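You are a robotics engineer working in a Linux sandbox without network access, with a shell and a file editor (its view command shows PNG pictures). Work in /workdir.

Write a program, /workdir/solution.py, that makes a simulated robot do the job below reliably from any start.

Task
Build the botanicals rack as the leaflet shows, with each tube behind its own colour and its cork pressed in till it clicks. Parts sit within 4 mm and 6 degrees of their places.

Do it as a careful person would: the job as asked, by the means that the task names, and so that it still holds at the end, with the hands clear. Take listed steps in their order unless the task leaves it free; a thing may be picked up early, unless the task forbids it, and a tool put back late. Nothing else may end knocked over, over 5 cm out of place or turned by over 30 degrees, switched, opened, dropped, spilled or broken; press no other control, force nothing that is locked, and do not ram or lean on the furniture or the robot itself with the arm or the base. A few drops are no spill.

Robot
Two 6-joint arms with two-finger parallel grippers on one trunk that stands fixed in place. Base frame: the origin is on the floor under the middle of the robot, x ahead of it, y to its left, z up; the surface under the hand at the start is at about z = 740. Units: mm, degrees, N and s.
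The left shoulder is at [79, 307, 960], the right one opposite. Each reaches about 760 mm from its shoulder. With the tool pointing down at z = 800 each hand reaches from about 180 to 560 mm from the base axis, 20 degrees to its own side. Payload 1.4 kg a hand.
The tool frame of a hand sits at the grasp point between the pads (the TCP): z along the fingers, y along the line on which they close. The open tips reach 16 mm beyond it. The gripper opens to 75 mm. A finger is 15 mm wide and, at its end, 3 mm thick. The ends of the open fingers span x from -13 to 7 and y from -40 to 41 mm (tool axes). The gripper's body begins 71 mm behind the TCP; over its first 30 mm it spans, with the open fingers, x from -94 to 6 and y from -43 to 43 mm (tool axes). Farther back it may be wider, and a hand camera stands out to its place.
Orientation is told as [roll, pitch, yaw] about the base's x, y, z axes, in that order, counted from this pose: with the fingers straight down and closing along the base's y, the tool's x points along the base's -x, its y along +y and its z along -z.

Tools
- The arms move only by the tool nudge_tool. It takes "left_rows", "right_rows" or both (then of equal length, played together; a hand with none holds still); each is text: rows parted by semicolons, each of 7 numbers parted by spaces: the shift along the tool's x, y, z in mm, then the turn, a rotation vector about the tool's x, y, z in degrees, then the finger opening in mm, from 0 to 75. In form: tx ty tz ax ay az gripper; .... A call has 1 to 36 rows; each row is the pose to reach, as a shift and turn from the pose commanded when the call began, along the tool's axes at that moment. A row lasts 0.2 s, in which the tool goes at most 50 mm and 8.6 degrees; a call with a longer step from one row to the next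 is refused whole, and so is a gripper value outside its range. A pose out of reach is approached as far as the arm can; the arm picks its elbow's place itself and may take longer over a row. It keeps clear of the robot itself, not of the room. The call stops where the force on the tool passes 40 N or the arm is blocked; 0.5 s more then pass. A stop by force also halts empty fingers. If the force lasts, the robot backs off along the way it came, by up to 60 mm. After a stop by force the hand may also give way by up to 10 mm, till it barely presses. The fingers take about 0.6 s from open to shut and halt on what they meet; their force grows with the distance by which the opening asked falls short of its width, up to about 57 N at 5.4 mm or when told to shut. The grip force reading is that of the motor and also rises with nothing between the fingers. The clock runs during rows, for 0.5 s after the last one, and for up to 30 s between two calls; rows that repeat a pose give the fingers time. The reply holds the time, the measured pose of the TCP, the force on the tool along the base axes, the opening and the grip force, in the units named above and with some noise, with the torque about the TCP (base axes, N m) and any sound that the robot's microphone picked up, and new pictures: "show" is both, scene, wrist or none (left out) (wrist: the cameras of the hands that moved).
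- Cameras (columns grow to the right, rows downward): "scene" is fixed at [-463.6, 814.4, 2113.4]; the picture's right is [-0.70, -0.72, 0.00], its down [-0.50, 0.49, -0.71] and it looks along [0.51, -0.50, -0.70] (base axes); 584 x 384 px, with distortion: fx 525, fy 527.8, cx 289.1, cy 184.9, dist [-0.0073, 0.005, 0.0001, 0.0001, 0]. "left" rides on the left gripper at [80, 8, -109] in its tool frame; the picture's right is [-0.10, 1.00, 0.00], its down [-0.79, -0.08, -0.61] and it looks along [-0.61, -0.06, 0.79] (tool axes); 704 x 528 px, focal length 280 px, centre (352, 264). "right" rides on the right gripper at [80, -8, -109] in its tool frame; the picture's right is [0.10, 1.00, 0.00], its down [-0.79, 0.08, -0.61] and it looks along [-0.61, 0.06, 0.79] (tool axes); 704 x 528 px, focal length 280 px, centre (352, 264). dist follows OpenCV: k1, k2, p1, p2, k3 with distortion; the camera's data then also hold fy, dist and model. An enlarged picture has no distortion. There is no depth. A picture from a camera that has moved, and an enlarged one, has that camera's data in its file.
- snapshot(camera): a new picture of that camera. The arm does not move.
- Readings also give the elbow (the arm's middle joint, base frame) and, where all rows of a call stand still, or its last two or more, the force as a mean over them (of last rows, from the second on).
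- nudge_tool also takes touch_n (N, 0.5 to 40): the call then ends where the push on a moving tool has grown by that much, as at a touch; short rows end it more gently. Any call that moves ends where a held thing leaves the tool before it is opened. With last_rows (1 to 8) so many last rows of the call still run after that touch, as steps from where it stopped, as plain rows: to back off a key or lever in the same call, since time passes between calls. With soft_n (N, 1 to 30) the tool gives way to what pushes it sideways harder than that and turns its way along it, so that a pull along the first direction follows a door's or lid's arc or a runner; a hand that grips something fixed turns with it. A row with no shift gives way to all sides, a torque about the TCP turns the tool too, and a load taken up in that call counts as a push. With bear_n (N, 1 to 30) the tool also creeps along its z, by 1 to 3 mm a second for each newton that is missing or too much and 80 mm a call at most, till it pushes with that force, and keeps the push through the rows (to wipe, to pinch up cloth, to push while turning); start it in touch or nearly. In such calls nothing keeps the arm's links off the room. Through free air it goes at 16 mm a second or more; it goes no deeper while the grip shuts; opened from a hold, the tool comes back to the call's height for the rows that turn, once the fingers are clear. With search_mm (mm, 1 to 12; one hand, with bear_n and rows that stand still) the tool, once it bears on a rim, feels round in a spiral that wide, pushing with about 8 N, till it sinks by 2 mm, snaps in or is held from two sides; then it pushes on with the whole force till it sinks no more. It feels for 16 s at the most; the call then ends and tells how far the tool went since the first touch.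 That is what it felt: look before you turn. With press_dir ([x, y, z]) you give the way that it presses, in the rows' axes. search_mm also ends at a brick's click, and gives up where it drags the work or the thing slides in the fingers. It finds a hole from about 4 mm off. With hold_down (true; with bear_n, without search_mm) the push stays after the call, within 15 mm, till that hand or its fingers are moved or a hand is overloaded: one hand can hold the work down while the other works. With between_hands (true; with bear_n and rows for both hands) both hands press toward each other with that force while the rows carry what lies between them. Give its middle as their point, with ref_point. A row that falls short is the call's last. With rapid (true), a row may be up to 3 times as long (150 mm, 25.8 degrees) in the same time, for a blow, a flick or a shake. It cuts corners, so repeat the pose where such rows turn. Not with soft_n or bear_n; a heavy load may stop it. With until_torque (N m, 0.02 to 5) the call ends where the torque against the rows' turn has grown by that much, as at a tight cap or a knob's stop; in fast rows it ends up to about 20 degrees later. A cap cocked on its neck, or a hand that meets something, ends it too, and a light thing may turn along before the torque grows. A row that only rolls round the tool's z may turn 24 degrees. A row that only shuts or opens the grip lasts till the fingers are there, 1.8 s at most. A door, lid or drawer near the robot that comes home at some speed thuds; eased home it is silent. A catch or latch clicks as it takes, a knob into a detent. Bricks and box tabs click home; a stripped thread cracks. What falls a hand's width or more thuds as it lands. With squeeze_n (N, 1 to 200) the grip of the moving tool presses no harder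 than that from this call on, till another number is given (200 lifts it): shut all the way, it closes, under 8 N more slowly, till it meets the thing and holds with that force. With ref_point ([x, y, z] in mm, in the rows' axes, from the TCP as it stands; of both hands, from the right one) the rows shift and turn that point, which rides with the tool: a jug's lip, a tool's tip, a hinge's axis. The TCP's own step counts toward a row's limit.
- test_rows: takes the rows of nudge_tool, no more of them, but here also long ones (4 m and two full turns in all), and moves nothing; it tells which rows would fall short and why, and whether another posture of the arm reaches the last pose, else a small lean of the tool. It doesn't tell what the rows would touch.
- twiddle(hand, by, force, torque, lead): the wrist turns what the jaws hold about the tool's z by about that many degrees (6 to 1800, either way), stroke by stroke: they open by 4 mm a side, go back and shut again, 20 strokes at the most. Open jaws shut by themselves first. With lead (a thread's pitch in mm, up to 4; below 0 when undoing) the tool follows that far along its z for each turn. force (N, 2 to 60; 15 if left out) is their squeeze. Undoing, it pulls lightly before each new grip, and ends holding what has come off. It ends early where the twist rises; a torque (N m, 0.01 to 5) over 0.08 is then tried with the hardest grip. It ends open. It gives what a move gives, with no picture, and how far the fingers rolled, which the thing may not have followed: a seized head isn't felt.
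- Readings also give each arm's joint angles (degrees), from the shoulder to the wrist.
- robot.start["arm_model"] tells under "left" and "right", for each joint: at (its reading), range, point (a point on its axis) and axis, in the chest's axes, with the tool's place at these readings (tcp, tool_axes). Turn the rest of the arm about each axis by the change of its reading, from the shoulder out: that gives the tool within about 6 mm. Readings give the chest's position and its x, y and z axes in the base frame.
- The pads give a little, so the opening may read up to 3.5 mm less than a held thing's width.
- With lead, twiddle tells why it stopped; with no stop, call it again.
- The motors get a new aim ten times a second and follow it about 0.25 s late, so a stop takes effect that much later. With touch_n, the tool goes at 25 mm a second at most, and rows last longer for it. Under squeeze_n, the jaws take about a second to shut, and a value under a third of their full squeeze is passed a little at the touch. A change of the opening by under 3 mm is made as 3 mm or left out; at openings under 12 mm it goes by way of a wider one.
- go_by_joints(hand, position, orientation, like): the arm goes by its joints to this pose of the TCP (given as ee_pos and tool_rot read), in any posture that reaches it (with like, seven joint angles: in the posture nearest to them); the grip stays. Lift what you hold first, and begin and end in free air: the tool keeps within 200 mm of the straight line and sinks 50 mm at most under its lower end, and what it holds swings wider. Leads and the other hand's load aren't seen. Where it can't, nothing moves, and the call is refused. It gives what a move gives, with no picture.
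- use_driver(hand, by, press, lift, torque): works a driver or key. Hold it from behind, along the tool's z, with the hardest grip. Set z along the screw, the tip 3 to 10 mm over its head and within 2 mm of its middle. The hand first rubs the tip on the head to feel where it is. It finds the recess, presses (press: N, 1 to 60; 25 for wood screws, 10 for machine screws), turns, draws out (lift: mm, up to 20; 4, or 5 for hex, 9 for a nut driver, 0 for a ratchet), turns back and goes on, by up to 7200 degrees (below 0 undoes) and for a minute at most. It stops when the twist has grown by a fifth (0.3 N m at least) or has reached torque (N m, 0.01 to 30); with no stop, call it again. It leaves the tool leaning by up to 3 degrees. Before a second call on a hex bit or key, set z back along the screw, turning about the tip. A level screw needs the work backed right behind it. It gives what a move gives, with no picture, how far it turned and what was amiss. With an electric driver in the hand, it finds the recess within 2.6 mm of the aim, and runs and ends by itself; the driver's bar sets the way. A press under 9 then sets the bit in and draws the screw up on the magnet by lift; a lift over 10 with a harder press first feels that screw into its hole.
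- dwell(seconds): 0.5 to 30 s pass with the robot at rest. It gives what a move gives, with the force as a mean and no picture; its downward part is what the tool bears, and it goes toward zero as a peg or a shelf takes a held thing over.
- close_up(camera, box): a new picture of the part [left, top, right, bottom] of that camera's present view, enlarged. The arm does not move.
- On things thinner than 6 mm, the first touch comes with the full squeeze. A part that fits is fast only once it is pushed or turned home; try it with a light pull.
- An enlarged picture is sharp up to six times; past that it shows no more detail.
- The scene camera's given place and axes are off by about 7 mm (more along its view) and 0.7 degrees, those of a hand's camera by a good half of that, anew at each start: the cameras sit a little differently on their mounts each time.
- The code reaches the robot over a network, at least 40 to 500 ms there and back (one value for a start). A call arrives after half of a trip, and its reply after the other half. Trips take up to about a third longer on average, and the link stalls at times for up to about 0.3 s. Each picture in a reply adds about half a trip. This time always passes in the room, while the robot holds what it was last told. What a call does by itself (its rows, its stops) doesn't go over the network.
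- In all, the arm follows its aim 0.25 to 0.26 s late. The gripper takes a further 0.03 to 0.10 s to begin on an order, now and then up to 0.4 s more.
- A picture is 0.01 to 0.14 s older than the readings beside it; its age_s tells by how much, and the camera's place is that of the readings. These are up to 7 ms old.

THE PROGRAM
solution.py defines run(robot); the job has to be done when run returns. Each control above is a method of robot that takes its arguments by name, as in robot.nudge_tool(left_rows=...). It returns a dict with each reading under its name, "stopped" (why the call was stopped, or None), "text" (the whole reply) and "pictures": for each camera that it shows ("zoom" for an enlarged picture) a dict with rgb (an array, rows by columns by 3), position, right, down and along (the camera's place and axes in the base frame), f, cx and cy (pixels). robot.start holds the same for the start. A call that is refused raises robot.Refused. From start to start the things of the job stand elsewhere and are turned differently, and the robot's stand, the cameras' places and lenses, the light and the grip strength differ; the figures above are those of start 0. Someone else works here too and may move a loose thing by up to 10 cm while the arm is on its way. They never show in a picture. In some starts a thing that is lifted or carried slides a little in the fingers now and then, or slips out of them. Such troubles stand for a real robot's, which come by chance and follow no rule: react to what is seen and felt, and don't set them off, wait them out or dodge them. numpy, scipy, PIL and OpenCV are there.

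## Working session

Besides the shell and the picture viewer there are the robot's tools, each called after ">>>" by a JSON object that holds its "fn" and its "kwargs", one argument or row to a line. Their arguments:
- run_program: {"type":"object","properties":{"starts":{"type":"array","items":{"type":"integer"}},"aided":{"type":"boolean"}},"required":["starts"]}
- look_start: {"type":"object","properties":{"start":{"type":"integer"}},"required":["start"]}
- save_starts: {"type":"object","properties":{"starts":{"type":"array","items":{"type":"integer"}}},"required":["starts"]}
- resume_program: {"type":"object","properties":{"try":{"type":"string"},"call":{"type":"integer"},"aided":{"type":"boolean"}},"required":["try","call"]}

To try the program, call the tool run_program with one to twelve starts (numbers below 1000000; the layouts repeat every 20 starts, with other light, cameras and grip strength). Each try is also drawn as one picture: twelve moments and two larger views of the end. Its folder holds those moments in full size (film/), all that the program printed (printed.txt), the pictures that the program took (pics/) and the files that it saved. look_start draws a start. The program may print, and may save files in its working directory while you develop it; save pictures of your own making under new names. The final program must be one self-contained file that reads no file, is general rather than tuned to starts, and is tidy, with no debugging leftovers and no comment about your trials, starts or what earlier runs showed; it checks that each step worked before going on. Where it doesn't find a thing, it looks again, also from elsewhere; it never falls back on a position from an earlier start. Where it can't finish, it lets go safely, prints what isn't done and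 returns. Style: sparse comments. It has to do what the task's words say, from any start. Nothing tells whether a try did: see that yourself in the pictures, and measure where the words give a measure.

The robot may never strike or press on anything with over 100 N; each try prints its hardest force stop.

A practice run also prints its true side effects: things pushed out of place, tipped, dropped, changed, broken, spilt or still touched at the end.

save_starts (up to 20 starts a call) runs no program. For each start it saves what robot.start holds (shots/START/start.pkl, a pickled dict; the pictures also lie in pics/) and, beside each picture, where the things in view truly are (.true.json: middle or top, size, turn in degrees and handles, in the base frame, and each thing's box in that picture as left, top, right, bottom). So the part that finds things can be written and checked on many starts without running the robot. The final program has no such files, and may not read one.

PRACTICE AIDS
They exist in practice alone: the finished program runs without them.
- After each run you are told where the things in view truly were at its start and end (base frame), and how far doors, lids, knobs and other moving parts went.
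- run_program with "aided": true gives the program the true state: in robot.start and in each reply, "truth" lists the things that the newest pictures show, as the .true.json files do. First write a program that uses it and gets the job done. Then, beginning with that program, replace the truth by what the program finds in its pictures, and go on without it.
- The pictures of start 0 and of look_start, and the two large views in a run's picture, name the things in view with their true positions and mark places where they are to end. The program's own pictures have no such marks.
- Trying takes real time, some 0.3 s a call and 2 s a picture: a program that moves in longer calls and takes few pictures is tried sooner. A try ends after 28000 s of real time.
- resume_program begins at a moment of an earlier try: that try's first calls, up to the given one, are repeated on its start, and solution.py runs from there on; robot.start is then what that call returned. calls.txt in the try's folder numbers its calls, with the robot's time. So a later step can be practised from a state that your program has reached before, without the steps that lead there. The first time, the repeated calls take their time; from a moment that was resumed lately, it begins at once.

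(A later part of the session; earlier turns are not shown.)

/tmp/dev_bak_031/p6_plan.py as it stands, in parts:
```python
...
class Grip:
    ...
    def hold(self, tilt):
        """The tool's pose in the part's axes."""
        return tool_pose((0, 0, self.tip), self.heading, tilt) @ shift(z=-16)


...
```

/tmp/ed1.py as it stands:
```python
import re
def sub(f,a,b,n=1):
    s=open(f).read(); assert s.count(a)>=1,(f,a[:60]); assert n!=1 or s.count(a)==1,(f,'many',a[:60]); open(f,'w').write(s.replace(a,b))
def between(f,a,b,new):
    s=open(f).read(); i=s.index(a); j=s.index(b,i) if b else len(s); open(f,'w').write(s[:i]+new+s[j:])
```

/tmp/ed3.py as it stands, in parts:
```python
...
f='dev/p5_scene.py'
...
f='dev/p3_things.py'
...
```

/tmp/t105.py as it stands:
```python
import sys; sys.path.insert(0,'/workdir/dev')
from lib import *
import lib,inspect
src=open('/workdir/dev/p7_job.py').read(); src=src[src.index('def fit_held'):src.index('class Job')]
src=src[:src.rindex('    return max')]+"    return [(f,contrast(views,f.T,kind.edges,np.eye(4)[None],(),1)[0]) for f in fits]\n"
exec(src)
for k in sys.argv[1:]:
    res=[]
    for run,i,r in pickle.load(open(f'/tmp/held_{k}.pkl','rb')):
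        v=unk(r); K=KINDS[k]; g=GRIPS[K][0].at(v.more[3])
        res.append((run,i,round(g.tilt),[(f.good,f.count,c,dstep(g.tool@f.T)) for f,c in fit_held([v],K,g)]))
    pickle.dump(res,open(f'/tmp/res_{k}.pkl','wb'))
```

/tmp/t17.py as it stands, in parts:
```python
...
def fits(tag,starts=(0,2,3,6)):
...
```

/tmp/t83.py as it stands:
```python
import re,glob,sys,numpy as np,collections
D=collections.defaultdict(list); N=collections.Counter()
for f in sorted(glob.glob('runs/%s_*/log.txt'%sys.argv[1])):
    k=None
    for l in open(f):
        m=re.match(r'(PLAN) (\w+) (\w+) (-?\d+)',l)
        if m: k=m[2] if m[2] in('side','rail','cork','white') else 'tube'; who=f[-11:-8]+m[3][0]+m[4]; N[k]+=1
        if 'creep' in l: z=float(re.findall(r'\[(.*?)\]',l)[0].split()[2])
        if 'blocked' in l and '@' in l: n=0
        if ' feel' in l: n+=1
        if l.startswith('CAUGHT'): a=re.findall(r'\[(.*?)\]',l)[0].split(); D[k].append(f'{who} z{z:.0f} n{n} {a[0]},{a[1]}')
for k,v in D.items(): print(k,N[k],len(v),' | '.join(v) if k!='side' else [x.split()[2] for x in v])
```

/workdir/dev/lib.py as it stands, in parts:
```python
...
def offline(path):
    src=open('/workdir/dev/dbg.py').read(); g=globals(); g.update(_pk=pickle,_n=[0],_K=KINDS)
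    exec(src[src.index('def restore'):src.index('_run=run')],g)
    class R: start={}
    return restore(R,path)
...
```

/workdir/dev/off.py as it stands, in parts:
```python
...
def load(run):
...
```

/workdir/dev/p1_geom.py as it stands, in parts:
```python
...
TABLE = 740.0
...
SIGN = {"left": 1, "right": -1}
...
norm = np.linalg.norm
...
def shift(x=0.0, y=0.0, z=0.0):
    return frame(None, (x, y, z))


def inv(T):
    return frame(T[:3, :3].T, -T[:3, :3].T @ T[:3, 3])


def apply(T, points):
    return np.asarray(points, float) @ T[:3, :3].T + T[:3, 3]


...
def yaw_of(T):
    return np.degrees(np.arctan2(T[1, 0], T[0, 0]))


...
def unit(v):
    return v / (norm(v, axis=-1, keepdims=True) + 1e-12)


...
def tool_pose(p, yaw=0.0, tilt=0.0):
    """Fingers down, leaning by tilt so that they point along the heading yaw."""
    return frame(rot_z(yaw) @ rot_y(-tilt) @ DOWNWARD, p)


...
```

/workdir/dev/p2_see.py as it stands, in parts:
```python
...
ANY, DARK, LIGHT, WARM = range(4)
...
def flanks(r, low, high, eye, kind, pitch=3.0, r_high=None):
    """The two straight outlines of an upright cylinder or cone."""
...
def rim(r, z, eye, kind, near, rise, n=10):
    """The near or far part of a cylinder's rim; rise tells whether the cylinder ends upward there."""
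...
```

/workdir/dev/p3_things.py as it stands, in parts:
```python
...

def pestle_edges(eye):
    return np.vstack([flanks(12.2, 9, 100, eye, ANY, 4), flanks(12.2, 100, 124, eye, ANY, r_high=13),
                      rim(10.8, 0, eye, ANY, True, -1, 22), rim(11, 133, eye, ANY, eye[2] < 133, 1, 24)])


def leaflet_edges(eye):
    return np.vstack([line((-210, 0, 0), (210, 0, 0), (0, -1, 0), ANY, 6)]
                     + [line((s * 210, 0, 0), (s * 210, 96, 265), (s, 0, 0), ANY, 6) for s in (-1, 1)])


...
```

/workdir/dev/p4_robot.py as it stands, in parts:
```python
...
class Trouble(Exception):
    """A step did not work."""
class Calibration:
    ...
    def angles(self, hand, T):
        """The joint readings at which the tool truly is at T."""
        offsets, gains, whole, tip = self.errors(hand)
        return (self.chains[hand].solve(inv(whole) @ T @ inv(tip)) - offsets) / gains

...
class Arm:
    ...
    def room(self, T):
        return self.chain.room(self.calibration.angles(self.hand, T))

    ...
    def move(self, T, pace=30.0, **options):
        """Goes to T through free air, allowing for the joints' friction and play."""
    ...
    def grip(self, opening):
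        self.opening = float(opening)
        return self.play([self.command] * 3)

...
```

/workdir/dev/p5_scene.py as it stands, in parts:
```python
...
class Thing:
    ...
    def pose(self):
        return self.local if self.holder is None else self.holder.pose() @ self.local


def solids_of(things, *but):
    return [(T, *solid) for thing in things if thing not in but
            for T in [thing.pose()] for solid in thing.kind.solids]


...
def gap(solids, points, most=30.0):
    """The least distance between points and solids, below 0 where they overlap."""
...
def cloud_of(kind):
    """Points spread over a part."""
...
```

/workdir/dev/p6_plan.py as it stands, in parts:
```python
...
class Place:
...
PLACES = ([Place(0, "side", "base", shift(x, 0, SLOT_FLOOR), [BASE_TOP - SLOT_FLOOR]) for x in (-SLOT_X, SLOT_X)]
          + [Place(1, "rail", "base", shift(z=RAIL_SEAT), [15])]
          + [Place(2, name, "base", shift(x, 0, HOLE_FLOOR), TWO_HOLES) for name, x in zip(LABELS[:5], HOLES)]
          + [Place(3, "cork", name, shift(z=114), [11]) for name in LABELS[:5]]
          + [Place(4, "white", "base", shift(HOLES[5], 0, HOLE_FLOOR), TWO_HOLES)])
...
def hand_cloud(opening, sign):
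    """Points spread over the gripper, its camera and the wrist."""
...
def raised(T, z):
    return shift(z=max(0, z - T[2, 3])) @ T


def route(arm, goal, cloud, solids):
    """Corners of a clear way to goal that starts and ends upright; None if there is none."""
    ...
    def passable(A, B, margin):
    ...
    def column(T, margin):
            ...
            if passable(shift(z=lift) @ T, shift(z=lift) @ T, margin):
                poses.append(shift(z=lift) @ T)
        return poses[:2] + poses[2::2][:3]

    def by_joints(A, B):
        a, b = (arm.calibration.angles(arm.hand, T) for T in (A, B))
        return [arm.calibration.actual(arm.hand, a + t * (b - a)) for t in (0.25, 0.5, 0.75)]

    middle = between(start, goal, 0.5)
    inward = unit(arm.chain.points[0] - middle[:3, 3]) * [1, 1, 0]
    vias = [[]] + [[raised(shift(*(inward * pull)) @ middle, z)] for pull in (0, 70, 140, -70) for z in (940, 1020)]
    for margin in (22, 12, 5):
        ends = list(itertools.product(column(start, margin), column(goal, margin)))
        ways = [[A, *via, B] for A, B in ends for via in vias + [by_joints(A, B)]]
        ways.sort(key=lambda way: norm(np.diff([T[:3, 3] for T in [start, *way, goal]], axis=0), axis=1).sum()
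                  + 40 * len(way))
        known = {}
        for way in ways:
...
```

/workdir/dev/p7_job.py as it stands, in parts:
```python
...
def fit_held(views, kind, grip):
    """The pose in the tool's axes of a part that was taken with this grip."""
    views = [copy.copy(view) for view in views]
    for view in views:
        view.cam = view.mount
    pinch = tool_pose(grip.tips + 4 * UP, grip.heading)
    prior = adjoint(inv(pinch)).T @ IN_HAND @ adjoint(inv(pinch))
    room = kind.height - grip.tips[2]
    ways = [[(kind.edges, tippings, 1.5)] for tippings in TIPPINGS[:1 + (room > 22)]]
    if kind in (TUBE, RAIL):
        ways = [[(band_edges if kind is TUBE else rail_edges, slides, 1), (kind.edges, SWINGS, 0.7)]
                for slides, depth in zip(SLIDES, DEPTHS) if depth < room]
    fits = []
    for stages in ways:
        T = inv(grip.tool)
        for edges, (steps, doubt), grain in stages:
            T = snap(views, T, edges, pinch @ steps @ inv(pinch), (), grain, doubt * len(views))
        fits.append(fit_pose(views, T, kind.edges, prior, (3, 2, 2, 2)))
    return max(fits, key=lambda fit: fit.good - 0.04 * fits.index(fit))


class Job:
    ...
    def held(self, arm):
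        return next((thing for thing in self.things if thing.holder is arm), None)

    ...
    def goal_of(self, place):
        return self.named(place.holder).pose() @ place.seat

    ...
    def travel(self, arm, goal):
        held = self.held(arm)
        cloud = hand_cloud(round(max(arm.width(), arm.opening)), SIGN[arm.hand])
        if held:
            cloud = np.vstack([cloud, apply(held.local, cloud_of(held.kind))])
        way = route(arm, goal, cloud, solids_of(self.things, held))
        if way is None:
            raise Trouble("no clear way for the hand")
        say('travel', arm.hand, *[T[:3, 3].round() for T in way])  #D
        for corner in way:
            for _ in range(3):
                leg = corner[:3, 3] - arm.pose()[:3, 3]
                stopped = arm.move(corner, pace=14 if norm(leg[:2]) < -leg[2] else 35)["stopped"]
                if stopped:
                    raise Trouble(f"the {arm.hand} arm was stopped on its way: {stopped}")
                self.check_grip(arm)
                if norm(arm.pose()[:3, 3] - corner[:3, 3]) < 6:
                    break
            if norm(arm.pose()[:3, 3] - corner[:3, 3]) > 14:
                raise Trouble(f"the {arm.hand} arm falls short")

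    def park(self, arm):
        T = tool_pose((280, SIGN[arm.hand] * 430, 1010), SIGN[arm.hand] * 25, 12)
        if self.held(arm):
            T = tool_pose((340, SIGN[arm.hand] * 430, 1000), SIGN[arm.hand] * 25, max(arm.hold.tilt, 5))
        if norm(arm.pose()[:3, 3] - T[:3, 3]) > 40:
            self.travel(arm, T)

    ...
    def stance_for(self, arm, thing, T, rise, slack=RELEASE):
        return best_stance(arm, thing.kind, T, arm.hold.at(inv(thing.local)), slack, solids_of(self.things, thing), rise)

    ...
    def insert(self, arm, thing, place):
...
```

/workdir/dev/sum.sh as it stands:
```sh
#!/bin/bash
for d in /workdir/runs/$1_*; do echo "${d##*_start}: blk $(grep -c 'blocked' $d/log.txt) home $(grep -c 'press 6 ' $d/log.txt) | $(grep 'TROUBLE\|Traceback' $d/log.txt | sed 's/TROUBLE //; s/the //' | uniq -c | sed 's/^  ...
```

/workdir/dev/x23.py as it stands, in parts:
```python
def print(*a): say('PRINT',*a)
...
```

View /tmp/m.png

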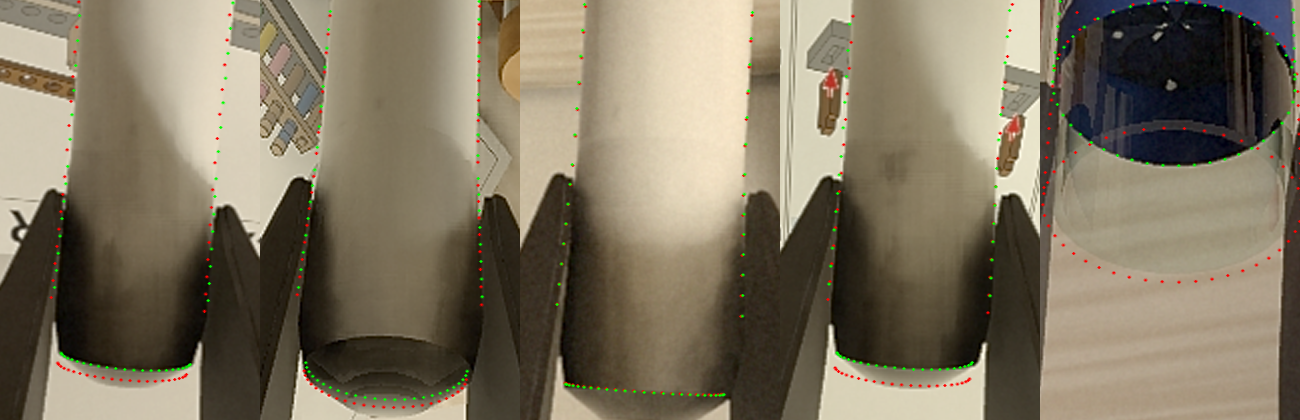

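```bash
cd /workdir && cat > /tmp/e102.py <<'EOF'
import sys; sys.path.insert(0,'/tmp')
from ed1 import *
T='/workdir/dev/p3_things.py'; J='/workdir/dev/p7_job.py'
between(T,"def pestle_edges(eye):","def leaflet_edges",'''def pestle_edges(eye):
    edges = [flanks(12.2, 9, 100, eye, ANY, 4), flanks(12.2, 100, 124, eye, ANY, r_high=13),
             rim(10.8, 0, eye, ANY, True, -1, 22), rim(11.3, 132, eye, ANY, True, 1, 24)]
    if eye[2] - 132 > 0.5 * norm(eye[:2]):
        edges.append(rim(11.3, 132, eye, ANY, False, 1, 14))
    return np.vstack(edges)


''')
sub(J,"fit.good - 0.04 * fits.index(fit))","fit.good - 0.005 * abs((grip.tool @ fit.T)[2, 3]))")
EOF
python3 /tmp/e102.py; python3 /tmp/t105.py pestle; python3 - <<'EOF'
import pickle,numpy as np,collections
R=pickle.load(open('/tmp/res_pestle.pkl','rb')); D=collections.defaultdict(list)
for run,i,t,F in R: D[t,run[-3:]].append('%.2f z%.1f x%.1f (%.2f)'%(F[0][0],F[0][3][5],F[0][3][3],F[0][0]-F[1][0]))
for k in sorted(D): print(k,' | '.join(D[k][:4]))
for k in ('pestle','side','rail','tube'):
    R=pickle.load(open(f'/tmp/res_{k}.pkl','rb'))
    print(k,[(r[-3:],i,round(z)) for r,i,t,F in R for z in [max(F,key=lambda f:f[0]-.005*abs(f[3][5]))[3][5]] if abs(z)>3.5])
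EOF
```

```text
(15, '161') 0.67 z1.2 x-0.5 (0.37) | 0.81 z1.7 x-0.1 (0.21) | 0.77 z1.9 x0.0 (0.17) | 0.84 z1.7 x0.2 (0.41)
(15, '166') 0.68 z1.5 x0.0 (0.39)
(15, '167') 0.80 z1.3 x0.0 (0.44) | 0.84 z1.1 x0.1 (0.33) | 0.83 z1.0 x0.1 (0.28) | 0.82 z0.9 x0.2 (0.30)
(25, '150') 0.76 z-0.4 x-0.7 (0.44) | 0.72 z1.3 x-0.5 (0.24) | 0.62 z-0.6 x0.8 (0.15) | 0.78 z-1.1 x-0.2 (0.37)
(25, '154') 0.87 z0.4 x0.3 (0.39) | 0.89 z0.7 x0.4 (0.34) | 0.88 z0.6 x0.4 (0.42) | 0.87 z0.6 x0.4 (0.37)
(25, '164') 0.82 z0.4 x-1.3 (0.37) | 0.95 z0.4 x-1.4 (0.44) | 0.88 z0.4 x-1.3 (0.31) | 0.87 z0.3 x-1.4 (0.33)
(25, '165') 0.84 z0.6 x0.2 (0.33) | 0.93 z0.7 x0.3 (0.45) | 0.89 z0.7 x0.3 (0.46) | 0.88 z0.7 x0.2 (0.39)
(25, '166') 0.79 z0.4 x0.9 (0.31) | 0.80 z0.4 x0.5 (0.36) | 0.67 z0.5 x0.7 (0.24) | 0.75 z0.7 x0.7 (0.31)
(25, '168') 0.81 z-0.1 x0.6 (0.31) | 0.86 z-0.0 x0.6 (0.33) | 0.90 z0.2 x0.7 (0.35) | 0.88 z0.2 x0.7 (0.37)
(30, '163') 0.85 z0.4 x0.6 (0.34) | 0.86 z0.3 x0.5 (0.33) | 0.89 z0.4 x0.7 (0.31) | 0.86 z0.4 x0.6 (0.31)
(30, '176') 0.79 z0.3 x1.4 (0.27) | 0.80 z0.4 x1.1 (0.31) | 0.77 z0.5 x1.0 (0.38) | 0.81 z0.5 x1.1 (0.36)
(35, '155') 0.83 z0.4 x0.3 (0.35) | 0.83 z1.0 x0.6 (0.44) | 0.84 z0.6 x0.5 (0.33) | 0.82 z0.5 x0.6 (0.30)
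(35, '171') 0.82 z-0.3 x0.9 (0.34) | 0.86 z-0.1 x1.1 (0.31) | 0.79 z-0.2 x0.9 (0.24) | 0.80 z-0.0 x0.9 (0.28)
(45, '158') 0.80 z1.6 x0.8 (0.22) | 0.82 z1.5 x0.7 (0.37) | 0.80 z1.5 x0.6 (0.32) | 0.74 z1.5 x0.4 (0.22)
(60, '153') 0.81 z-0.8 x0.6 (0.30) | 0.84 z-0.7 x0.1 (0.31) | 0.78 z-1.0 x-0.3 (0.38) | 0.76 z-1.0 x-0.4 (0.33)
(60, '162') 0.88 z-0.3 x0.6 (0.15) | 0.83 z-1.7 x1.2 (0.27) | 0.77 z-1.6 x1.1 (0.21) | 0.88 z-1.7 x1.2 (0.23)
(60, '169') 0.82 z4.3 x-0.6 (0.28) | 0.67 z4.3 x-0.2 (0.17) | 0.90 z4.3 x-0.7 (0.40) | 0.86 z3.9 x-0.6 (0.27)
pestle [('169', 106, 4), ('169', 107, 4), ('169', 108, 4), ('169', 109, 4)]
side []
rail [('164', 36, -6), ('167', 32, -5), ('167', 33, -5), ('167', 34, -5)]
tube [('153', 66, -5), ('153', 67, -4), ('153', 68, -5), ('166', 41, -12), ('167', 38, -16)]
```

```bash
cd /workdir && grep -B1 -A1 "@41 held" runs/042_start166/log.txt | cut -c1-100; grep "SLIP\|TROUBLE" runs/042_start166/log.txt | head -5 | cut -c1-80; cat > /tmp/t108.py <<'EOF'
import sys; sys.path.insert(0,'/workdir/dev')
from lib import *
import time
for p,goal in (('042_start162/ck795',None),('041_start176/ck263',1)):
    job=offline(f'/workdir/runs/{p}.pkl'); arm=job.arms[1]; held=job.held(arm); S=solids_of(job.things,held)
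    cloud=np.vstack([hand_cloud(25,SIGN['right']),apply(held.local,cloud_of(held.kind))])
    G=tool_pose((340,-430,1000),-25,max(arm.hold.tilt,5))
    if goal: G=shift(z=125)@job.stance_for(arm,held,job.goal_of(PLACES[3]),130)[1]@inv(held.local)
    for T in (arm.pose(),G):
        print(T[:3,3],round(yaw_of(T)),arm.calibration.angles('right',T),[(l,round(arm.room(shift(z=l)@T)),round(gap(S,apply(shift(z=l)@T,cloud)))) for l in range(0,120,20)])
    t=time.time(); w=route(arm,G,cloud,S); print(w and [T[:3,3].round().tolist() for T in w],time.time()-t)
    print([round(arm.room(between(shift(z=60)@arm.pose(),G,t))) for t in np.linspace(0,1,11)])
EOF
python3 /tmp/t108.py
```

```text
  held 0.69 312 3 [1.6 -0.2 -0.0 0.3 2.4 -1.6]
  @41 held
  at 9 [-2.2 -0.5 -0.1 1.1 -2.4 96.3]
   SLIP side [-8.4 10.7 -2.5] z 848.21 w 13.10
   SLIP side [-8.4 9.4 -1.6] z 850.53 w 13.10
   SLIP rail [8.2 -8.1 0.3] z 872.59 w 49.50
   SLIP blue [7.7 8.9 1.3] z 938.64 w 23.70
   SLIP blue [4.1 8.6 2.9] z 878.03 w 23.70
[475.53 129.04 981.68] -179 [ 56.15  46.26  54.03  28.26 135.64  35.38] [(0, 17, 7), (20, 17, 16), (40, 11, 16), (60, 0, 22), (80, -17, 30), (100, -17, 30)]
[ 340. -430. 1000.] 155 [-23.97 -34.72 142.08   7.21  91.97   0.79] [(0, 5, 30), (20, 9, 30), (40, 14, 30), (60, 19, 30), (80, 24, 30), (100, 29, 30)]
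None 0.503793478012085
[0, 17, 17, 17, 18, 21, 20, 13, 8, 6, 5]
[ 395.85 -347.79  895.02] 91 [  7.05  21.41 102.62  60.59 135.16  93.58] [(0, 18, 5), (20, 18, 25), (40, 18, 30), (60, 14, 30), (80, 10, 30), (100, 5, 30)]
[485.85  96.84 985.84] -139 [44.03 41.75 54.45 35.77 92.79 -3.11] [(0, 24, 30), (20, 18, 30), (40, 9, 30), (60, -8, 30), (80, -17, 30), (100, -17, 30)]
None 0.8550171852111816
[14, 18, 18, 19, 21, 25, 30, 36, 44, 40, 24]
```

```bash
cd /workdir && cat > /tmp/e103.py <<'EOF'
import sys; sys.path.insert(0,'/tmp')
from ed1 import *
P='/workdir/dev/p6_plan.py'; J='/workdir/dev/p7_job.py'
sub(J,"fit.good - 0.005 * abs","fit.good - 0.007 * abs")
between(P,"    middle = between(start, goal, 0.5)\n",None,'''    def plain_ways(ups, downs):
        middle = between(start, goal, 0.5)
        inward = unit(arm.chain.points[0] - middle[:3, 3]) * [1, 1, 0]
        vias = [[raised(shift(*(inward * pull)) @ middle, z)] for pull in (0, 70, 140, -70) for z in (940, 1020)]
        return [[A, *via, B] for A in ups for B in downs for via in [[], *vias, by_joints(A, B)]]

    def detours(ups, downs):
        steps = [shift(*step) for step in itertools.product((-110, -55, 0, 55), (-70, 0, 70), (0, 60))]
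        outs, ins = ([[T, step @ T] for T in ends[-1:] for step in steps] for ends in (ups, downs))
        return [first + last[::-1] for first in outs for last in ins]

    def length(way):
        return norm(np.diff([T[:3, 3] for T in [start, *way, goal]], axis=0), axis=1).sum() + 40 * len(way)

    for ways, margin in ((plain_ways, 22), (plain_ways, 12), (detours, 12), (plain_ways, 5), (detours, 5)):
        known = {}
        for way in sorted(ways(column(start, margin), column(goal, margin)), key=length):
            for A, B in zip(way, way[1:]):
                if (id(A), id(B)) not in known:
                    known[id(A), id(B)] = passable(A, B, margin)
                if not known[id(A), id(B)]:
                    break
            else:
                return [B for A, B in zip([start] + way, way + [goal]) if norm(A - B) > 1e-6]
    return None
''')
sub(J,'''        if way is None:
            raise Trouble("no clear way for the hand")
''','''        if way is None:
            self.back_off(arm)
            raise Trouble("no clear way for the hand")
''')
sub(J,'''    def park(self, arm):''','''    def back_off(self, arm):
        for back in (0, 25, 50):
            T = shift(-back, 0, 25) @ arm.pose()
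            if arm.room(T) > 1 and T[2, 3] < TABLE + 340:
                arm.move(T, pace=10, touch_n=10)
                break

    def park(self, arm):''')
EOF
python3 /tmp/e103.py; python3 /tmp/t108.py | grep -v "^\[ *[0-9.]* \|^\[[0-9]*,"; dev/sum.sh 042; python3 /tmp/t83.py 042;  for s in 164; do L=runs/042_start$s/log.txt; for n in $(grep -n "TROUBLE" $L | cut -d: -f1); do sed -n "1,${n}p" $L | tac | awk '{print} /^grasp miss/{exit}' | tac | grep -v "settle\|TRUE\|  lean" | head -9 | cut -c1-170; echo; done; done
```

```text
[[476.0, 129.0, 1022.0], [421.0, 129.0, 1022.0], [340.0, -430.0, 1120.0], [340.0, -430.0, 1000.0]] 0.45321154594421387
[[396.0, -348.0, 995.0], [341.0, -348.0, 995.0], [431.0, 27.0, 1026.0], [486.0, 97.0, 1026.0], [486.0, 97.0, 986.0]] 0.8345620632171631
158: blk 4 home 5 | 
162: blk 7 home 5 | regrip white;white does not go in;21 no clear way for hand;
163: blk 3 home 5 | cork is not where it was;
164: blk 3 home 5 | regrip rail;rail has slipped;green has slipped;
165: blk 6 home 5 | 
166: blk 5 home 5 | right arm was stopped on its way: stopped in row 6 (right hand): the held thing left the tool; the commanded pose is now the measured one;
167: blk 3 home 5 | regrip blue;
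168: blk 3 home 5 | 
169: blk 5 home 5 | 
171: blk 4 home 5 | cork is not where it was;
side 20 20 ['n6', 'n4', 'n4', 'n5', 'n4', 'n5', 'n7', 'n4', 'n4', 'n13', 'n5', 'n5', 'n5', 'n6', 'n5', 'n9', 'n4', 'n5', 'n14', 'n5']
rail 11 1 158r30 z10 n1 0.9,0.3
cork 52 9 158r25 z10 n14 -0.7,7.3 | 163r10 z9 n6 0.2,5.0 | 164r25 z10 n11 -0.7,2.4 | 165l35 z10 n12 -0.2,7.0 | 166l25 z10 n8 0.0,4.2 | 168r30 z11 n10 -0.2,5.1 | 169l30 z11 n10 0.1,7.4 | 171r40 z12 n13 -0.0,6.0 | 171l20 z9 n11 -0.9,6.6
tube 51 13 162r40 z85 n1 0.1,-2.3 | 162r35 z14 n1 -0.4,-1.6 | 162r25 z15 n3 1.3,-3.1 | 162r20 z15 n1 -1.4,-0.9 | 162r15 z15 n3 -0.4,-2.1 | 165r45 z15 n1 -0.0,-2.7 | 165r40 z16 n1 -0.2,-2.9 | 165r30 z14 n1 -0.1,-2.2 | 166r30 z13 n1 -0.1,-1.1 | 166r25 z86 n1 -0.1,-0.3 | 167r15 z15 n3 -0.8,-1.9 | 169r45 z82 n1 1.2,-1.8 | 169r40 z91 n3 1.0,-3.3
grasp miss [0.1 0.2 0.1] 49.40
   GRIPPED rail [-2.1 8.1 1.8] z 744.19 w 49.40
 #168 r 6 [-0.3 -0.6 -1.7 0.3 -0.1 -0.0 0.0]  -> [262.4 -167.5 760.4] F [-0.6 0.3 -0.1] w 49.40  
   SLIP rail [-1.5 6.7 -4.2] z 781.20 w 48.90
 #169 r 8 [2.0 3.1 -39.8 0.0 0.0 0.0 0.0]  -> [260.6 -169.2 797.1] F [-0.8 -0.2 -2.4] w 48.90  
 #170 close_up 
  lifted 0.95 142 [-0.0 -0.3 0.2 0.1 0.1 -5.7]
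  @36 held
TROUBLE regrip rail

grasp miss [-0.0 0.3 0.3] 49.40
   GRIPPED rail [-0.9 7.4 2.4] z 744.54 w 49.40
 #205 r 6 [1.0 -0.2 0.3 -0.3 0.2 0.1 0.0]  -> [261.9 -167.5 760.8] F [0.1 0.6 -0.1] w 49.40  
   SLIP rail [-1.6 8.7 -27.9] z 773.75 w 0.00
 #206 r 9 [2.1 3.6 -39.8 0.0 0.0 0.0 0.0]  -> [261.8 -168.6 789.7] F [-0.8 -0.4 -1.2] w 0.00 stopped in row 5 (right hand): the held thing left the tool; the commanded po
 #207 r 6 [-0.1 0.1 0.6 -0.0 -0.0 -0.0 0.0]  -> [261.7 -168.2 789.5] F [0.9 0.6 -0.7] w 0.00  
 #208 r 6 [-0.5 0.2 0.5 0.1 -0.0 -0.0 0.0]  -> [261.3 -167.8 789.4] F [0.0 -0.4 0.3] w 0.00  
 #209 r 3 [0.0 0.0 0.0 0.0 0.0 0.0 70.0]  -> [261.3 -167.7 789.1] F [0.4 -0.3 0.0] w 69.70  
OPEN rail [0.5 0.3] [-0.8 -0.6 28.7]

grasp miss [-0.5 0.4 0.7] 23.50
   GRIPPED green [3.8 -9.4 -0.6] z 808.61 w 23.50
 #498 r 6 [-2.7 0.9 -1.7 0.1 -0.4 -0.3 0.0]  -> [389.4 -391.8 854.8] F [-1.0 -0.2 0.2] w 23.50  
   SLIP green [3.5 -10.6 -38.9] z 846.87 w 0.00
 #499 r 9 [-9.8 0.3 -38.8 0.0 0.0 0.0 0.0]  -> [390.2 -391.7 892.8] F [1.5 0.1 -0.3] w 0.00 stopped in row 8 (right hand): the held thing left the tool; the commanded pos
 #500 r 6 [1.3 0.0 0.8 -0.0 0.3 0.0 0.0]  -> [389.6 -391.3 891.5] F [0.8 0.5 0.7] w 0.00  
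 #501 r 6 [0.7 0.2 0.9 0.0 0.0 -0.0 0.0]  -> [388.7 -390.6 890.4] F [0.0 -0.2 0.0] w 0.00  
 #502 r 3 [0.0 0.0 0.0 0.0 0.0 0.0 41.0]  -> [388.7 -390.6 890.4] F [0.1 0.7 0.4] w 40.80  
OPEN green [-0.1 -0.0] [-1.3 0.7 35.7]
```

```bash
cd /workdir; ls dev; cat dev/build.sh; wc -l dev/p*.py; cat dev/p7_job.py | sed -n 1,330p
```

```text
build.sh
dbg.py
e.sh
e1.py
e2.py
e3.py
e4.py
explib.py
f.sh
fing.pkl
fing2.pkl
fingfit.py
g.sh
kdata.pkl
kin.py
l.sh
lib.py
mont.py
off.py
old_p7.py
p1_geom.py
p2_see.py
p3_things.py
p4_robot.py
p5_scene.py
p6_plan.py
p7_job.py
sum.sh
v.py
w.py
x10.py
x11.py
x12.py
x13.py
x14.py
x20.py
x21.py
x22.py
x23.py
x5.py
x6.py
x7.py
x8.py
x9.py
#!/bin/bash
cd /workdir; cat dev/p[1-9]_*.py $(for f in "$@"; do echo dev/$f.py; done) > solution.py; python3 -m py_compile solution.py && wc -l solution.py
   180 dev/p1_geom.py
   388 dev/p2_see.py
   192 dev/p3_things.py
   250 dev/p4_robot.py
   212 dev/p5_scene.py
   237 dev/p6_plan.py
   750 dev/p7_job.py
  2209 total


# ------------------------------------------------------------- the job

SURVEYS = (((265, 330, 1000, 0, 4), (410, 330, 1000, 5, 8), (420, 170, 985, -25, 12),
            (400, -10, 960, -15, 25), (350, 60, 975, -55, 5), (270, 90, 990, 0, 3)),
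           ((325, 480, 985, 25, 5), (440, 400, 980, -30, 12), (450, 260, 975, 30, 15),
            (380, 90, 965, 20, 15), (330, 0, 965, -40, 10), (265, 220, 975, -30, 0)))
STOCK = ((LEAFLET, 1), (RAIL, 1), (BLOCK, 1), (SIDE, 2), (CORK, 5))
IN_HAND = spread([0.6, 1.2, 0.6], [1.5, 0.7, 3])
NEARLY = spread([0.5, 0.5, 2], [2.5, 2.5, 2])
ON_SIDES = spread([0.3, 0.3, 0.3], [0.8, 0.8, 0.5])
IN_HOLE = spread([1, 1, 1], [1, 1, 0.7])
ON_RIM = spread([2.5, 2.5, 2], [1.5, 1.5, 1])
CORNER_FIRST = shift(y=3) @ frame(exp_rot([6 * DEG, 0, 0]))
ALONG_SLOT = [(0, -10), (0, 4), (1.5, 2), (-1.5, 2), (3, 2), (-3, 2)]
ZIGZAG = np.array([(0, 0), (0, -7), (0, 6), (1.5, 5), (1.5, -7), (-1.5, -7), (-1.5, 5), (-3, 4), (-3, -5), (3, -5), (3, 4)])
BESIDE = step_grid([0], [0], [0], np.arange(-4.5, 5, 1.5), np.arange(-4.5, 5, 1.5), [0])


def slips(roll, pitch, across, down):
    """Ways in which a part may have moved between the pads, and how unlikely each is."""
    ranges = roll, pitch, [0], across, [0], down
    sizes = np.array(list(itertools.product(*ranges))) / [1, 1.5, 1, 1.5, 1, 4]
    return step_grid(*ranges), np.log1p(sizes ** 2) @ [1, 2.5, 0, 2.5, 0, 1]


DEPTHS = (-5, 4, 11, 19, 28, 37)
SLIDES = [slips([0], [0], np.arange(-6, 6.1, 1), np.arange(*span)) for span in zip(DEPTHS, DEPTHS[1:])]
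SWINGS = slips(np.arange(-1.2, 1.3, 0.3), np.arange(-12, 12.1, 0.3), [0], [0])
TIPPINGS = [slips([0], np.arange(-12, 12.1, 1.5), np.arange(-6, 6.1, 1.5), np.arange(*span, 1.5))
            for span in ((-4.5, 19), (19, 37))]


def fit_held(views, kind, grip):
    """The pose in the tool's axes of a part that was taken with this grip."""
    views = [copy.copy(view) for view in views]
    for view in views:
        view.cam = view.mount
    pinch = tool_pose(grip.tips + 4 * UP, grip.heading)
    prior = adjoint(inv(pinch)).T @ IN_HAND @ adjoint(inv(pinch))
    room = kind.height - grip.tips[2]
    ways = [[(kind.edges, tippings, 1.5)] for tippings in TIPPINGS[:1 + (room > 22)]]
    if kind in (TUBE, RAIL):
        ways = [[(band_edges if kind is TUBE else rail_edges, slides, 1), (kind.edges, SWINGS, 0.7)]
                for slides, depth in zip(SLIDES, DEPTHS) if depth < room]
    fits = []
    for stages in ways:
        T = inv(grip.tool)
        for edges, (steps, doubt), grain in stages:
            T = snap(views, T, edges, pinch @ steps @ inv(pinch), (), grain, doubt * len(views))
        fits.append(fit_pose(views, T, kind.edges, prior, (3, 2, 2, 2)))
    return max(fits, key=lambda fit: fit.good - 0.007 * abs((grip.tool @ fit.T)[2, 3]))


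class Job:
    def __init__(self, robot):
        self.link = Link(robot)
        self.calibration = Calibration(robot.start)
        self.arms = [Arm(self.link, self.calibration, hand) for hand in HANDS]
        self.things = [Thing(PLATFORM, frame(None, robot.start["chest position"]))]
        self.base = self.ground = None
        self.surveys = self.tries_left = 0
        self.failed, self.unpressed, self.silent = [], [], []

    def all(self, kind):
        return [thing for thing in self.things if thing.kind.name == kind.name]

    def named(self, name):
        return next(thing for thing in self.things if thing.name == name)

    def held(self, arm):
        return next((thing for thing in self.things if thing.holder is arm), None)

    def forget(self, thing):
        self.things.remove(thing)
        for other in [other for other in self.things if other.holder is thing]:
            self.forget(other)

    def open_places(self):
        return [place for place in PLACES if all(thing.place is not place for thing in self.things)]

    def next_places(self):
        """The open places of the leaflet's first unfinished step."""
        places = self.open_places()
        return [place for place in places if place.stage == places[0].stage]

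    def goal_of(self, place):
        return self.named(place.holder).pose() @ place.seat

    # ---- getting about

    def check_grip(self, arm):
        thing = self.held(arm)
        if thing and not arm.hold.holds(arm.width()):
            raise Trouble(f"the {thing.name} has slipped")

    def travel(self, arm, goal):
        held = self.held(arm)
        cloud = hand_cloud(round(max(arm.width(), arm.opening)), SIGN[arm.hand])
        if held:
            cloud = np.vstack([cloud, apply(held.local, cloud_of(held.kind))])
        way = route(arm, goal, cloud, solids_of(self.things, held))
        if way is None:
            self.back_off(arm)
            raise Trouble("no clear way for the hand")
        say('travel', arm.hand, *[T[:3, 3].round() for T in way])  #D
        for corner in way:
            for _ in range(3):
                leg = corner[:3, 3] - arm.pose()[:3, 3]
                stopped = arm.move(corner, pace=14 if norm(leg[:2]) < -leg[2] else 35)["stopped"]
                if stopped:
                    raise Trouble(f"the {arm.hand} arm was stopped on its way: {stopped}")
                self.check_grip(arm)
                if norm(arm.pose()[:3, 3] - corner[:3, 3]) < 6:
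                    break
            if norm(arm.pose()[:3, 3] - corner[:3, 3]) > 14:
                raise Trouble(f"the {arm.hand} arm falls short")

    def back_off(self, arm):
        for back in (0, 25, 50):
            T = shift(-back, 0, 25) @ arm.pose()
            if arm.room(T) > 1 and T[2, 3] < TABLE + 340:
                arm.move(T, pace=10, touch_n=10)
                break

    def park(self, arm):
        T = tool_pose((280, SIGN[arm.hand] * 430, 1010), SIGN[arm.hand] * 25, 12)
        if self.held(arm):
            T = tool_pose((340, SIGN[arm.hand] * 430, 1000), SIGN[arm.hand] * 25, max(arm.hold.tilt, 5))
        if norm(arm.pose()[:3, 3] - T[:3, 3]) > 40:
            self.travel(arm, T)

    def use(self, arm):
        for other in self.arms:
            if other is not arm:
                self.park(other)

    # ---- looking

    def sweep(self, arm):
        self.use(arm)
        self.park(arm)
        sign, views = SIGN[arm.hand], []
        arm.opening = 75.0
        for x, y, z, yaw, tilt in SURVEYS[self.surveys % 2]:
            arm.move(tool_pose((x, sign * y, z), sign * yaw, tilt), pace=45)
            views.append(arm.look())
        return views

    def calibrate(self):
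        """Learns the cameras' mounts and the arms' errors from the base; gives the views, or none if it fails."""
        self.calibration.reset()
        views = []
        for arm in self.arms:
            taken = self.sweep(arm)
            arm.mount = fit_mount(taken, arm.nominal)
            seen = [(view, search_base(arm.place_view(view))) for view in taken]
            seen = sorted((pair for pair in seen if pair[1].good > 0.6 and pair[1].count > 100),
                          key=lambda pair: -pair[1].good * pair[1].count)
            if seen and not views:
                self.calibration.set_base(seen[0][1].T)
            agreed = [self.calibration.learn(view, fit) for view, fit in seen]
            say('  learn', arm.hand, agreed, [(round(fit.good, 2), fit.count) for _, fit in seen])  #D
            if sum(agreed) < 2 or not all(agreed[:2]):
                return []
            views += [(arm, view) for view in taken]
        self.base = Thing(BASE, standing(*self.calibration.x[42:]))
        self.things.append(self.base)
        return [arm.place_view(view) for arm, view in views]

    def survey(self):
        """Looks over the table with the free hands and brings the picture of it up to date."""
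        if self.base is None:
            views = self.calibrate()
        else:
            views = [view for arm in self.arms if not self.held(arm) for view in self.sweep(arm)]
        self.surveys += 1
        [keep('survey', view) for view in views]  #D
        if not views:
            raise Trouble("the base was not seen well enough")
        self.locate_base(views)
        self.locate(views)
        feet = np.vstack([apply(thing.pose(), thing.kind.corners)[:, :2] for thing in self.things[1:]
                          if thing.holder is None]).astype(np.float32)
        self.ground = cv2.convexHull(feet if self.ground is None else np.vstack([feet, self.ground[:, 0]]))

    def locate_base(self, views):
        fit, worth = refind(views, self.things, self.base)
        if worth < 0.45:
            fit = max((search_base(view) for view in views), key=lambda fit: (fit.good > 0.45) * fit.good * fit.count)
            if fit.good < 0.45:
                raise Trouble("the base was not found")
        T, solids = upright(fit.T, TABLE), solids_of(self.things, self.base)
        fit = fit_pose(best_views(views, BASE, T, solids, 4), T, base_edges, spread(0.5, 6), (7, 5, 3, 3), solids)
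        say('  base', fit.good, fit.count, dstep(inv(self.base.pose()) @ fit.T))  #D
        self.base.put(upright(fit.T, TABLE))

    def locate(self, views):
        """Checks the loose parts against the views and searches for those that are missing."""
        for thing in [thing for thing in self.things if thing.holder is None]:
            if thing.kind not in (PLATFORM, BASE, LEAFLET):
                fit, worth = refind(views, self.things, thing)
                if worth > thing.kind.least + 0.1 and not thing.kind.righted:
                    thing.put(at_rest(fit.T))
                else:
                    self.forget(thing)
        for kind, count in STOCK:
            self.find_missing(views, kind, kind.name, count)
        for block in self.all(BLOCK):
            self.things += find_tubes(views, block, self.things)
        if not self.all(BLOCK):
            raise Trouble("the filling block was not found")
        for place in self.next_places():
            count = sum(other.name == place.name for other in PLACES)
            if sum(thing.name == place.name for thing in self.things) < count:
                self.find_seated(views, place)
            if place.name in LABELS:
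                self.find_missing(views, place.kind, place.name, count)

    def find_missing(self, views, kind, name, count):
        missing = count - sum(thing.name == name for thing in self.things)
        if missing > 0:
            self.things += find(views, kind, name, missing, self.things, self.surveys > 1 and kind in GRIPS)

    def find_seated(self, views, place):
        """A part that is missing may have dropped into its place."""
        seat = self.goal_of(place)
        fit, worth = rate(views, place.kind, seat, solids_of(self.things))
        say('  there?', place.name, place.holder, worth, dstep(inv(seat) @ fit.T))  #D
        if worth > 0.6 and norm((fit.T - seat)[:3, 3]) < 6:
            self.things.append(Thing(place.kind, seat, place.name, self.named(place.holder)))
            self.things[-1].place = place
            if place.kind is CORK:
                self.unpressed.append(self.things[-1])

    def see_rack(self, views, prior=spread(0.7, 5)):
        """Fits the base, with the rail once that is on it."""
        parts = [self.base] + [rail for rail in self.all(RAIL) if rail.place]
        edges, solids, T = joined(parts).edges, solids_of(self.things, *parts), self.base.pose()
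        fit = fit_pose(views, T, edges, prior, (8, 5, 3, 2, 2), solids)
        if fit.good < 0.72 and fit.count > 100:
            again = fit_pose(views, refind(views[:1], self.things, self.base)[0].T, edges, prior, (5, 3, 2, 2), solids)
            if again.good > fit.good + 0.1 and again.count > 100:
                fit = again
        say('  rack', fit.good, fit.count, dstep(inv(T) @ fit.T))  #D
        if fit.count > 100 and (fit.good < 0.35 or norm((fit.T - T)[:3, 3]) > 20):
            keep('rack', views[0], 'base', fit.T)  #D
            raise Trouble("the rack is not where it was")
        if fit.good > 0.5 and fit.count > 40:
            self.base.put(fit.T)

    def see_mounted(self, views, thing, prior):
        fit = fit_pose(views, thing.pose(), thing.kind.edges, prior, (6, 4, 3, 2, 2),
                       solids_of(self.things, thing), self.goal_of(thing.place))
        say('  mounted', thing.name, fit.good, fit.count, dstep(inv(self.goal_of(thing.place)) @ fit.T))  #D
        thing.put(fit.T, thing.holder)

    def check_seated(self, views, thing):
        """Raises Trouble if a part that was let go is gone, leans or rests on a rim."""
        seat, solids, edges = self.goal_of(thing.place), solids_of(self.things, thing), thing.kind.edges
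        starts = [seat] + [snap(views, seat @ shift(z=z), edges, BESIDE, solids, 1.5) for z in [0] + thing.place.entries]
        fits = [fit_pose(views, T, edges, ON_RIM, (4, 3, 2, 2), solids) for T in starts]
        fit = max(fits, key=lambda fit: fit.good + 0.2 * (fit in fits[:2]))
        say('SEATED', thing.name, *[f.good for f in fits], fit.count, dstep(inv(seat) @ fit.T))  #D
        keep('seated', views[-1], kname(thing.kind), fit.T, self.base.pose())  #D
        if fit.good < 0.33 and fit.count > 30:
            self.forget(thing)
            raise Trouble(f"the {thing.name} is not in its place")
        if fit not in fits[:2] or lean_of(inv(seat) @ fit.T) > 5:
            thing.place = None
            thing.put(fit.T, thing.holder)
            raise Trouble(f"the {thing.name} is not down in its place")

    def see_standing(self, arm, thing):
        """Finds a part again from above; a tube also has to show its own colour."""
        view = arm.look()
        part = thing.holder if thing.holder in self.all(BLOCK) else thing
        fit, worth = refind([view], self.things, part)
        keep('stand', view, kname(part.kind), fit.T)  #D
        say('  stand', part.name, fit.good, fit.count, dstep(inv(part.pose()) @ fit.T))  #D
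        if worth < part.kind.least or norm((fit.T - part.pose())[:3, 3]) > 20:
            if thing.holder and part is thing:
                self.forget(thing)
            raise Trouble(f"the {part.name} is not where it was")
        part.put(fit.T, part.holder)
        if thing.kind in (TUBE, PESTLE):
            scores = colour_scores([view], thing.pose(), solids_of(self.things, thing))
            say('  colour', scores)  #D
            if scores[LABELS.index(thing.name)] < scores.max() - 0.3:
                self.forget(part)
                raise Trouble(f"that is not the {thing.name} one")

    def see_closely(self, arm, thing):
        """Refines a standing part's pose from between the fingers, if it shows well enough."""
        views = [arm.look(), arm.look_closely(apply(thing.pose(), thing.kind.corners))]
        T = thing.pose()
        fit = fit_pose(views, T, thing.kind.edges, NEARLY, (4, 3, 2, 2), solids_of(self.things, thing),
                       T if lean_of(T) > 3 else upright(T))
        keep('close', views[1], kname(thing.kind), fit.T)  #D
        say('  close', thing.name, fit.good, fit.count, dstep(inv(thing.pose()) @ fit.T))  #D
        if fit.good > 0.45:
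            thing.put(fit.T, thing.holder)

    def see_held(self, arm, thing, view):
        """Finds a part in the hand; earlier views count as long as it has not slid since."""
        fit = fit_held([view], thing.kind, arm.hold)
        if norm((inv(fit.T) - inv(thing.local))[:3, 3]) > 3:
            arm.views = []
        arm.views = arm.views[-2:] + [view]
        if len(arm.views) > 1:
            fit = fit_held(arm.views, thing.kind, arm.hold)
        say('  held', fit.good, fit.count, len(arm.views), dstep(arm.hold.tool @ fit.T))  #D
        keep('held', view, kname(thing.kind), arm.pose() @ fit.T, self.base.pose(), arm.hold.tool)  #D
        thing.local = fit.T

    # ---- handling

    def pick(self, arm, thing, grip, wary=True):
        kind, opening, top = thing.kind, grip.width + grip.slack, thing.kind.height - grip.tips[2]
        stance = best_stance(arm, kind, thing.pose(), grip, grip.slack, solids_of(self.things, thing), 60)[1]

        def grasp(lift=0.0):
            T = min(turned(kind, thing.pose()), key=lambda T: abs(wrap(yaw_of(T) - yaw_of(stance))))
            x, y, z = apply(T, grip.tips)
            return standing(x, y, yaw_of(T if kind.period else stance), z + lift) @ shift(*-grip.tips) @ grip.tool

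        self.use(arm)
        arm.opening = opening
        if kind is RAIL and arm.room(grasp(100)) > 2:
```

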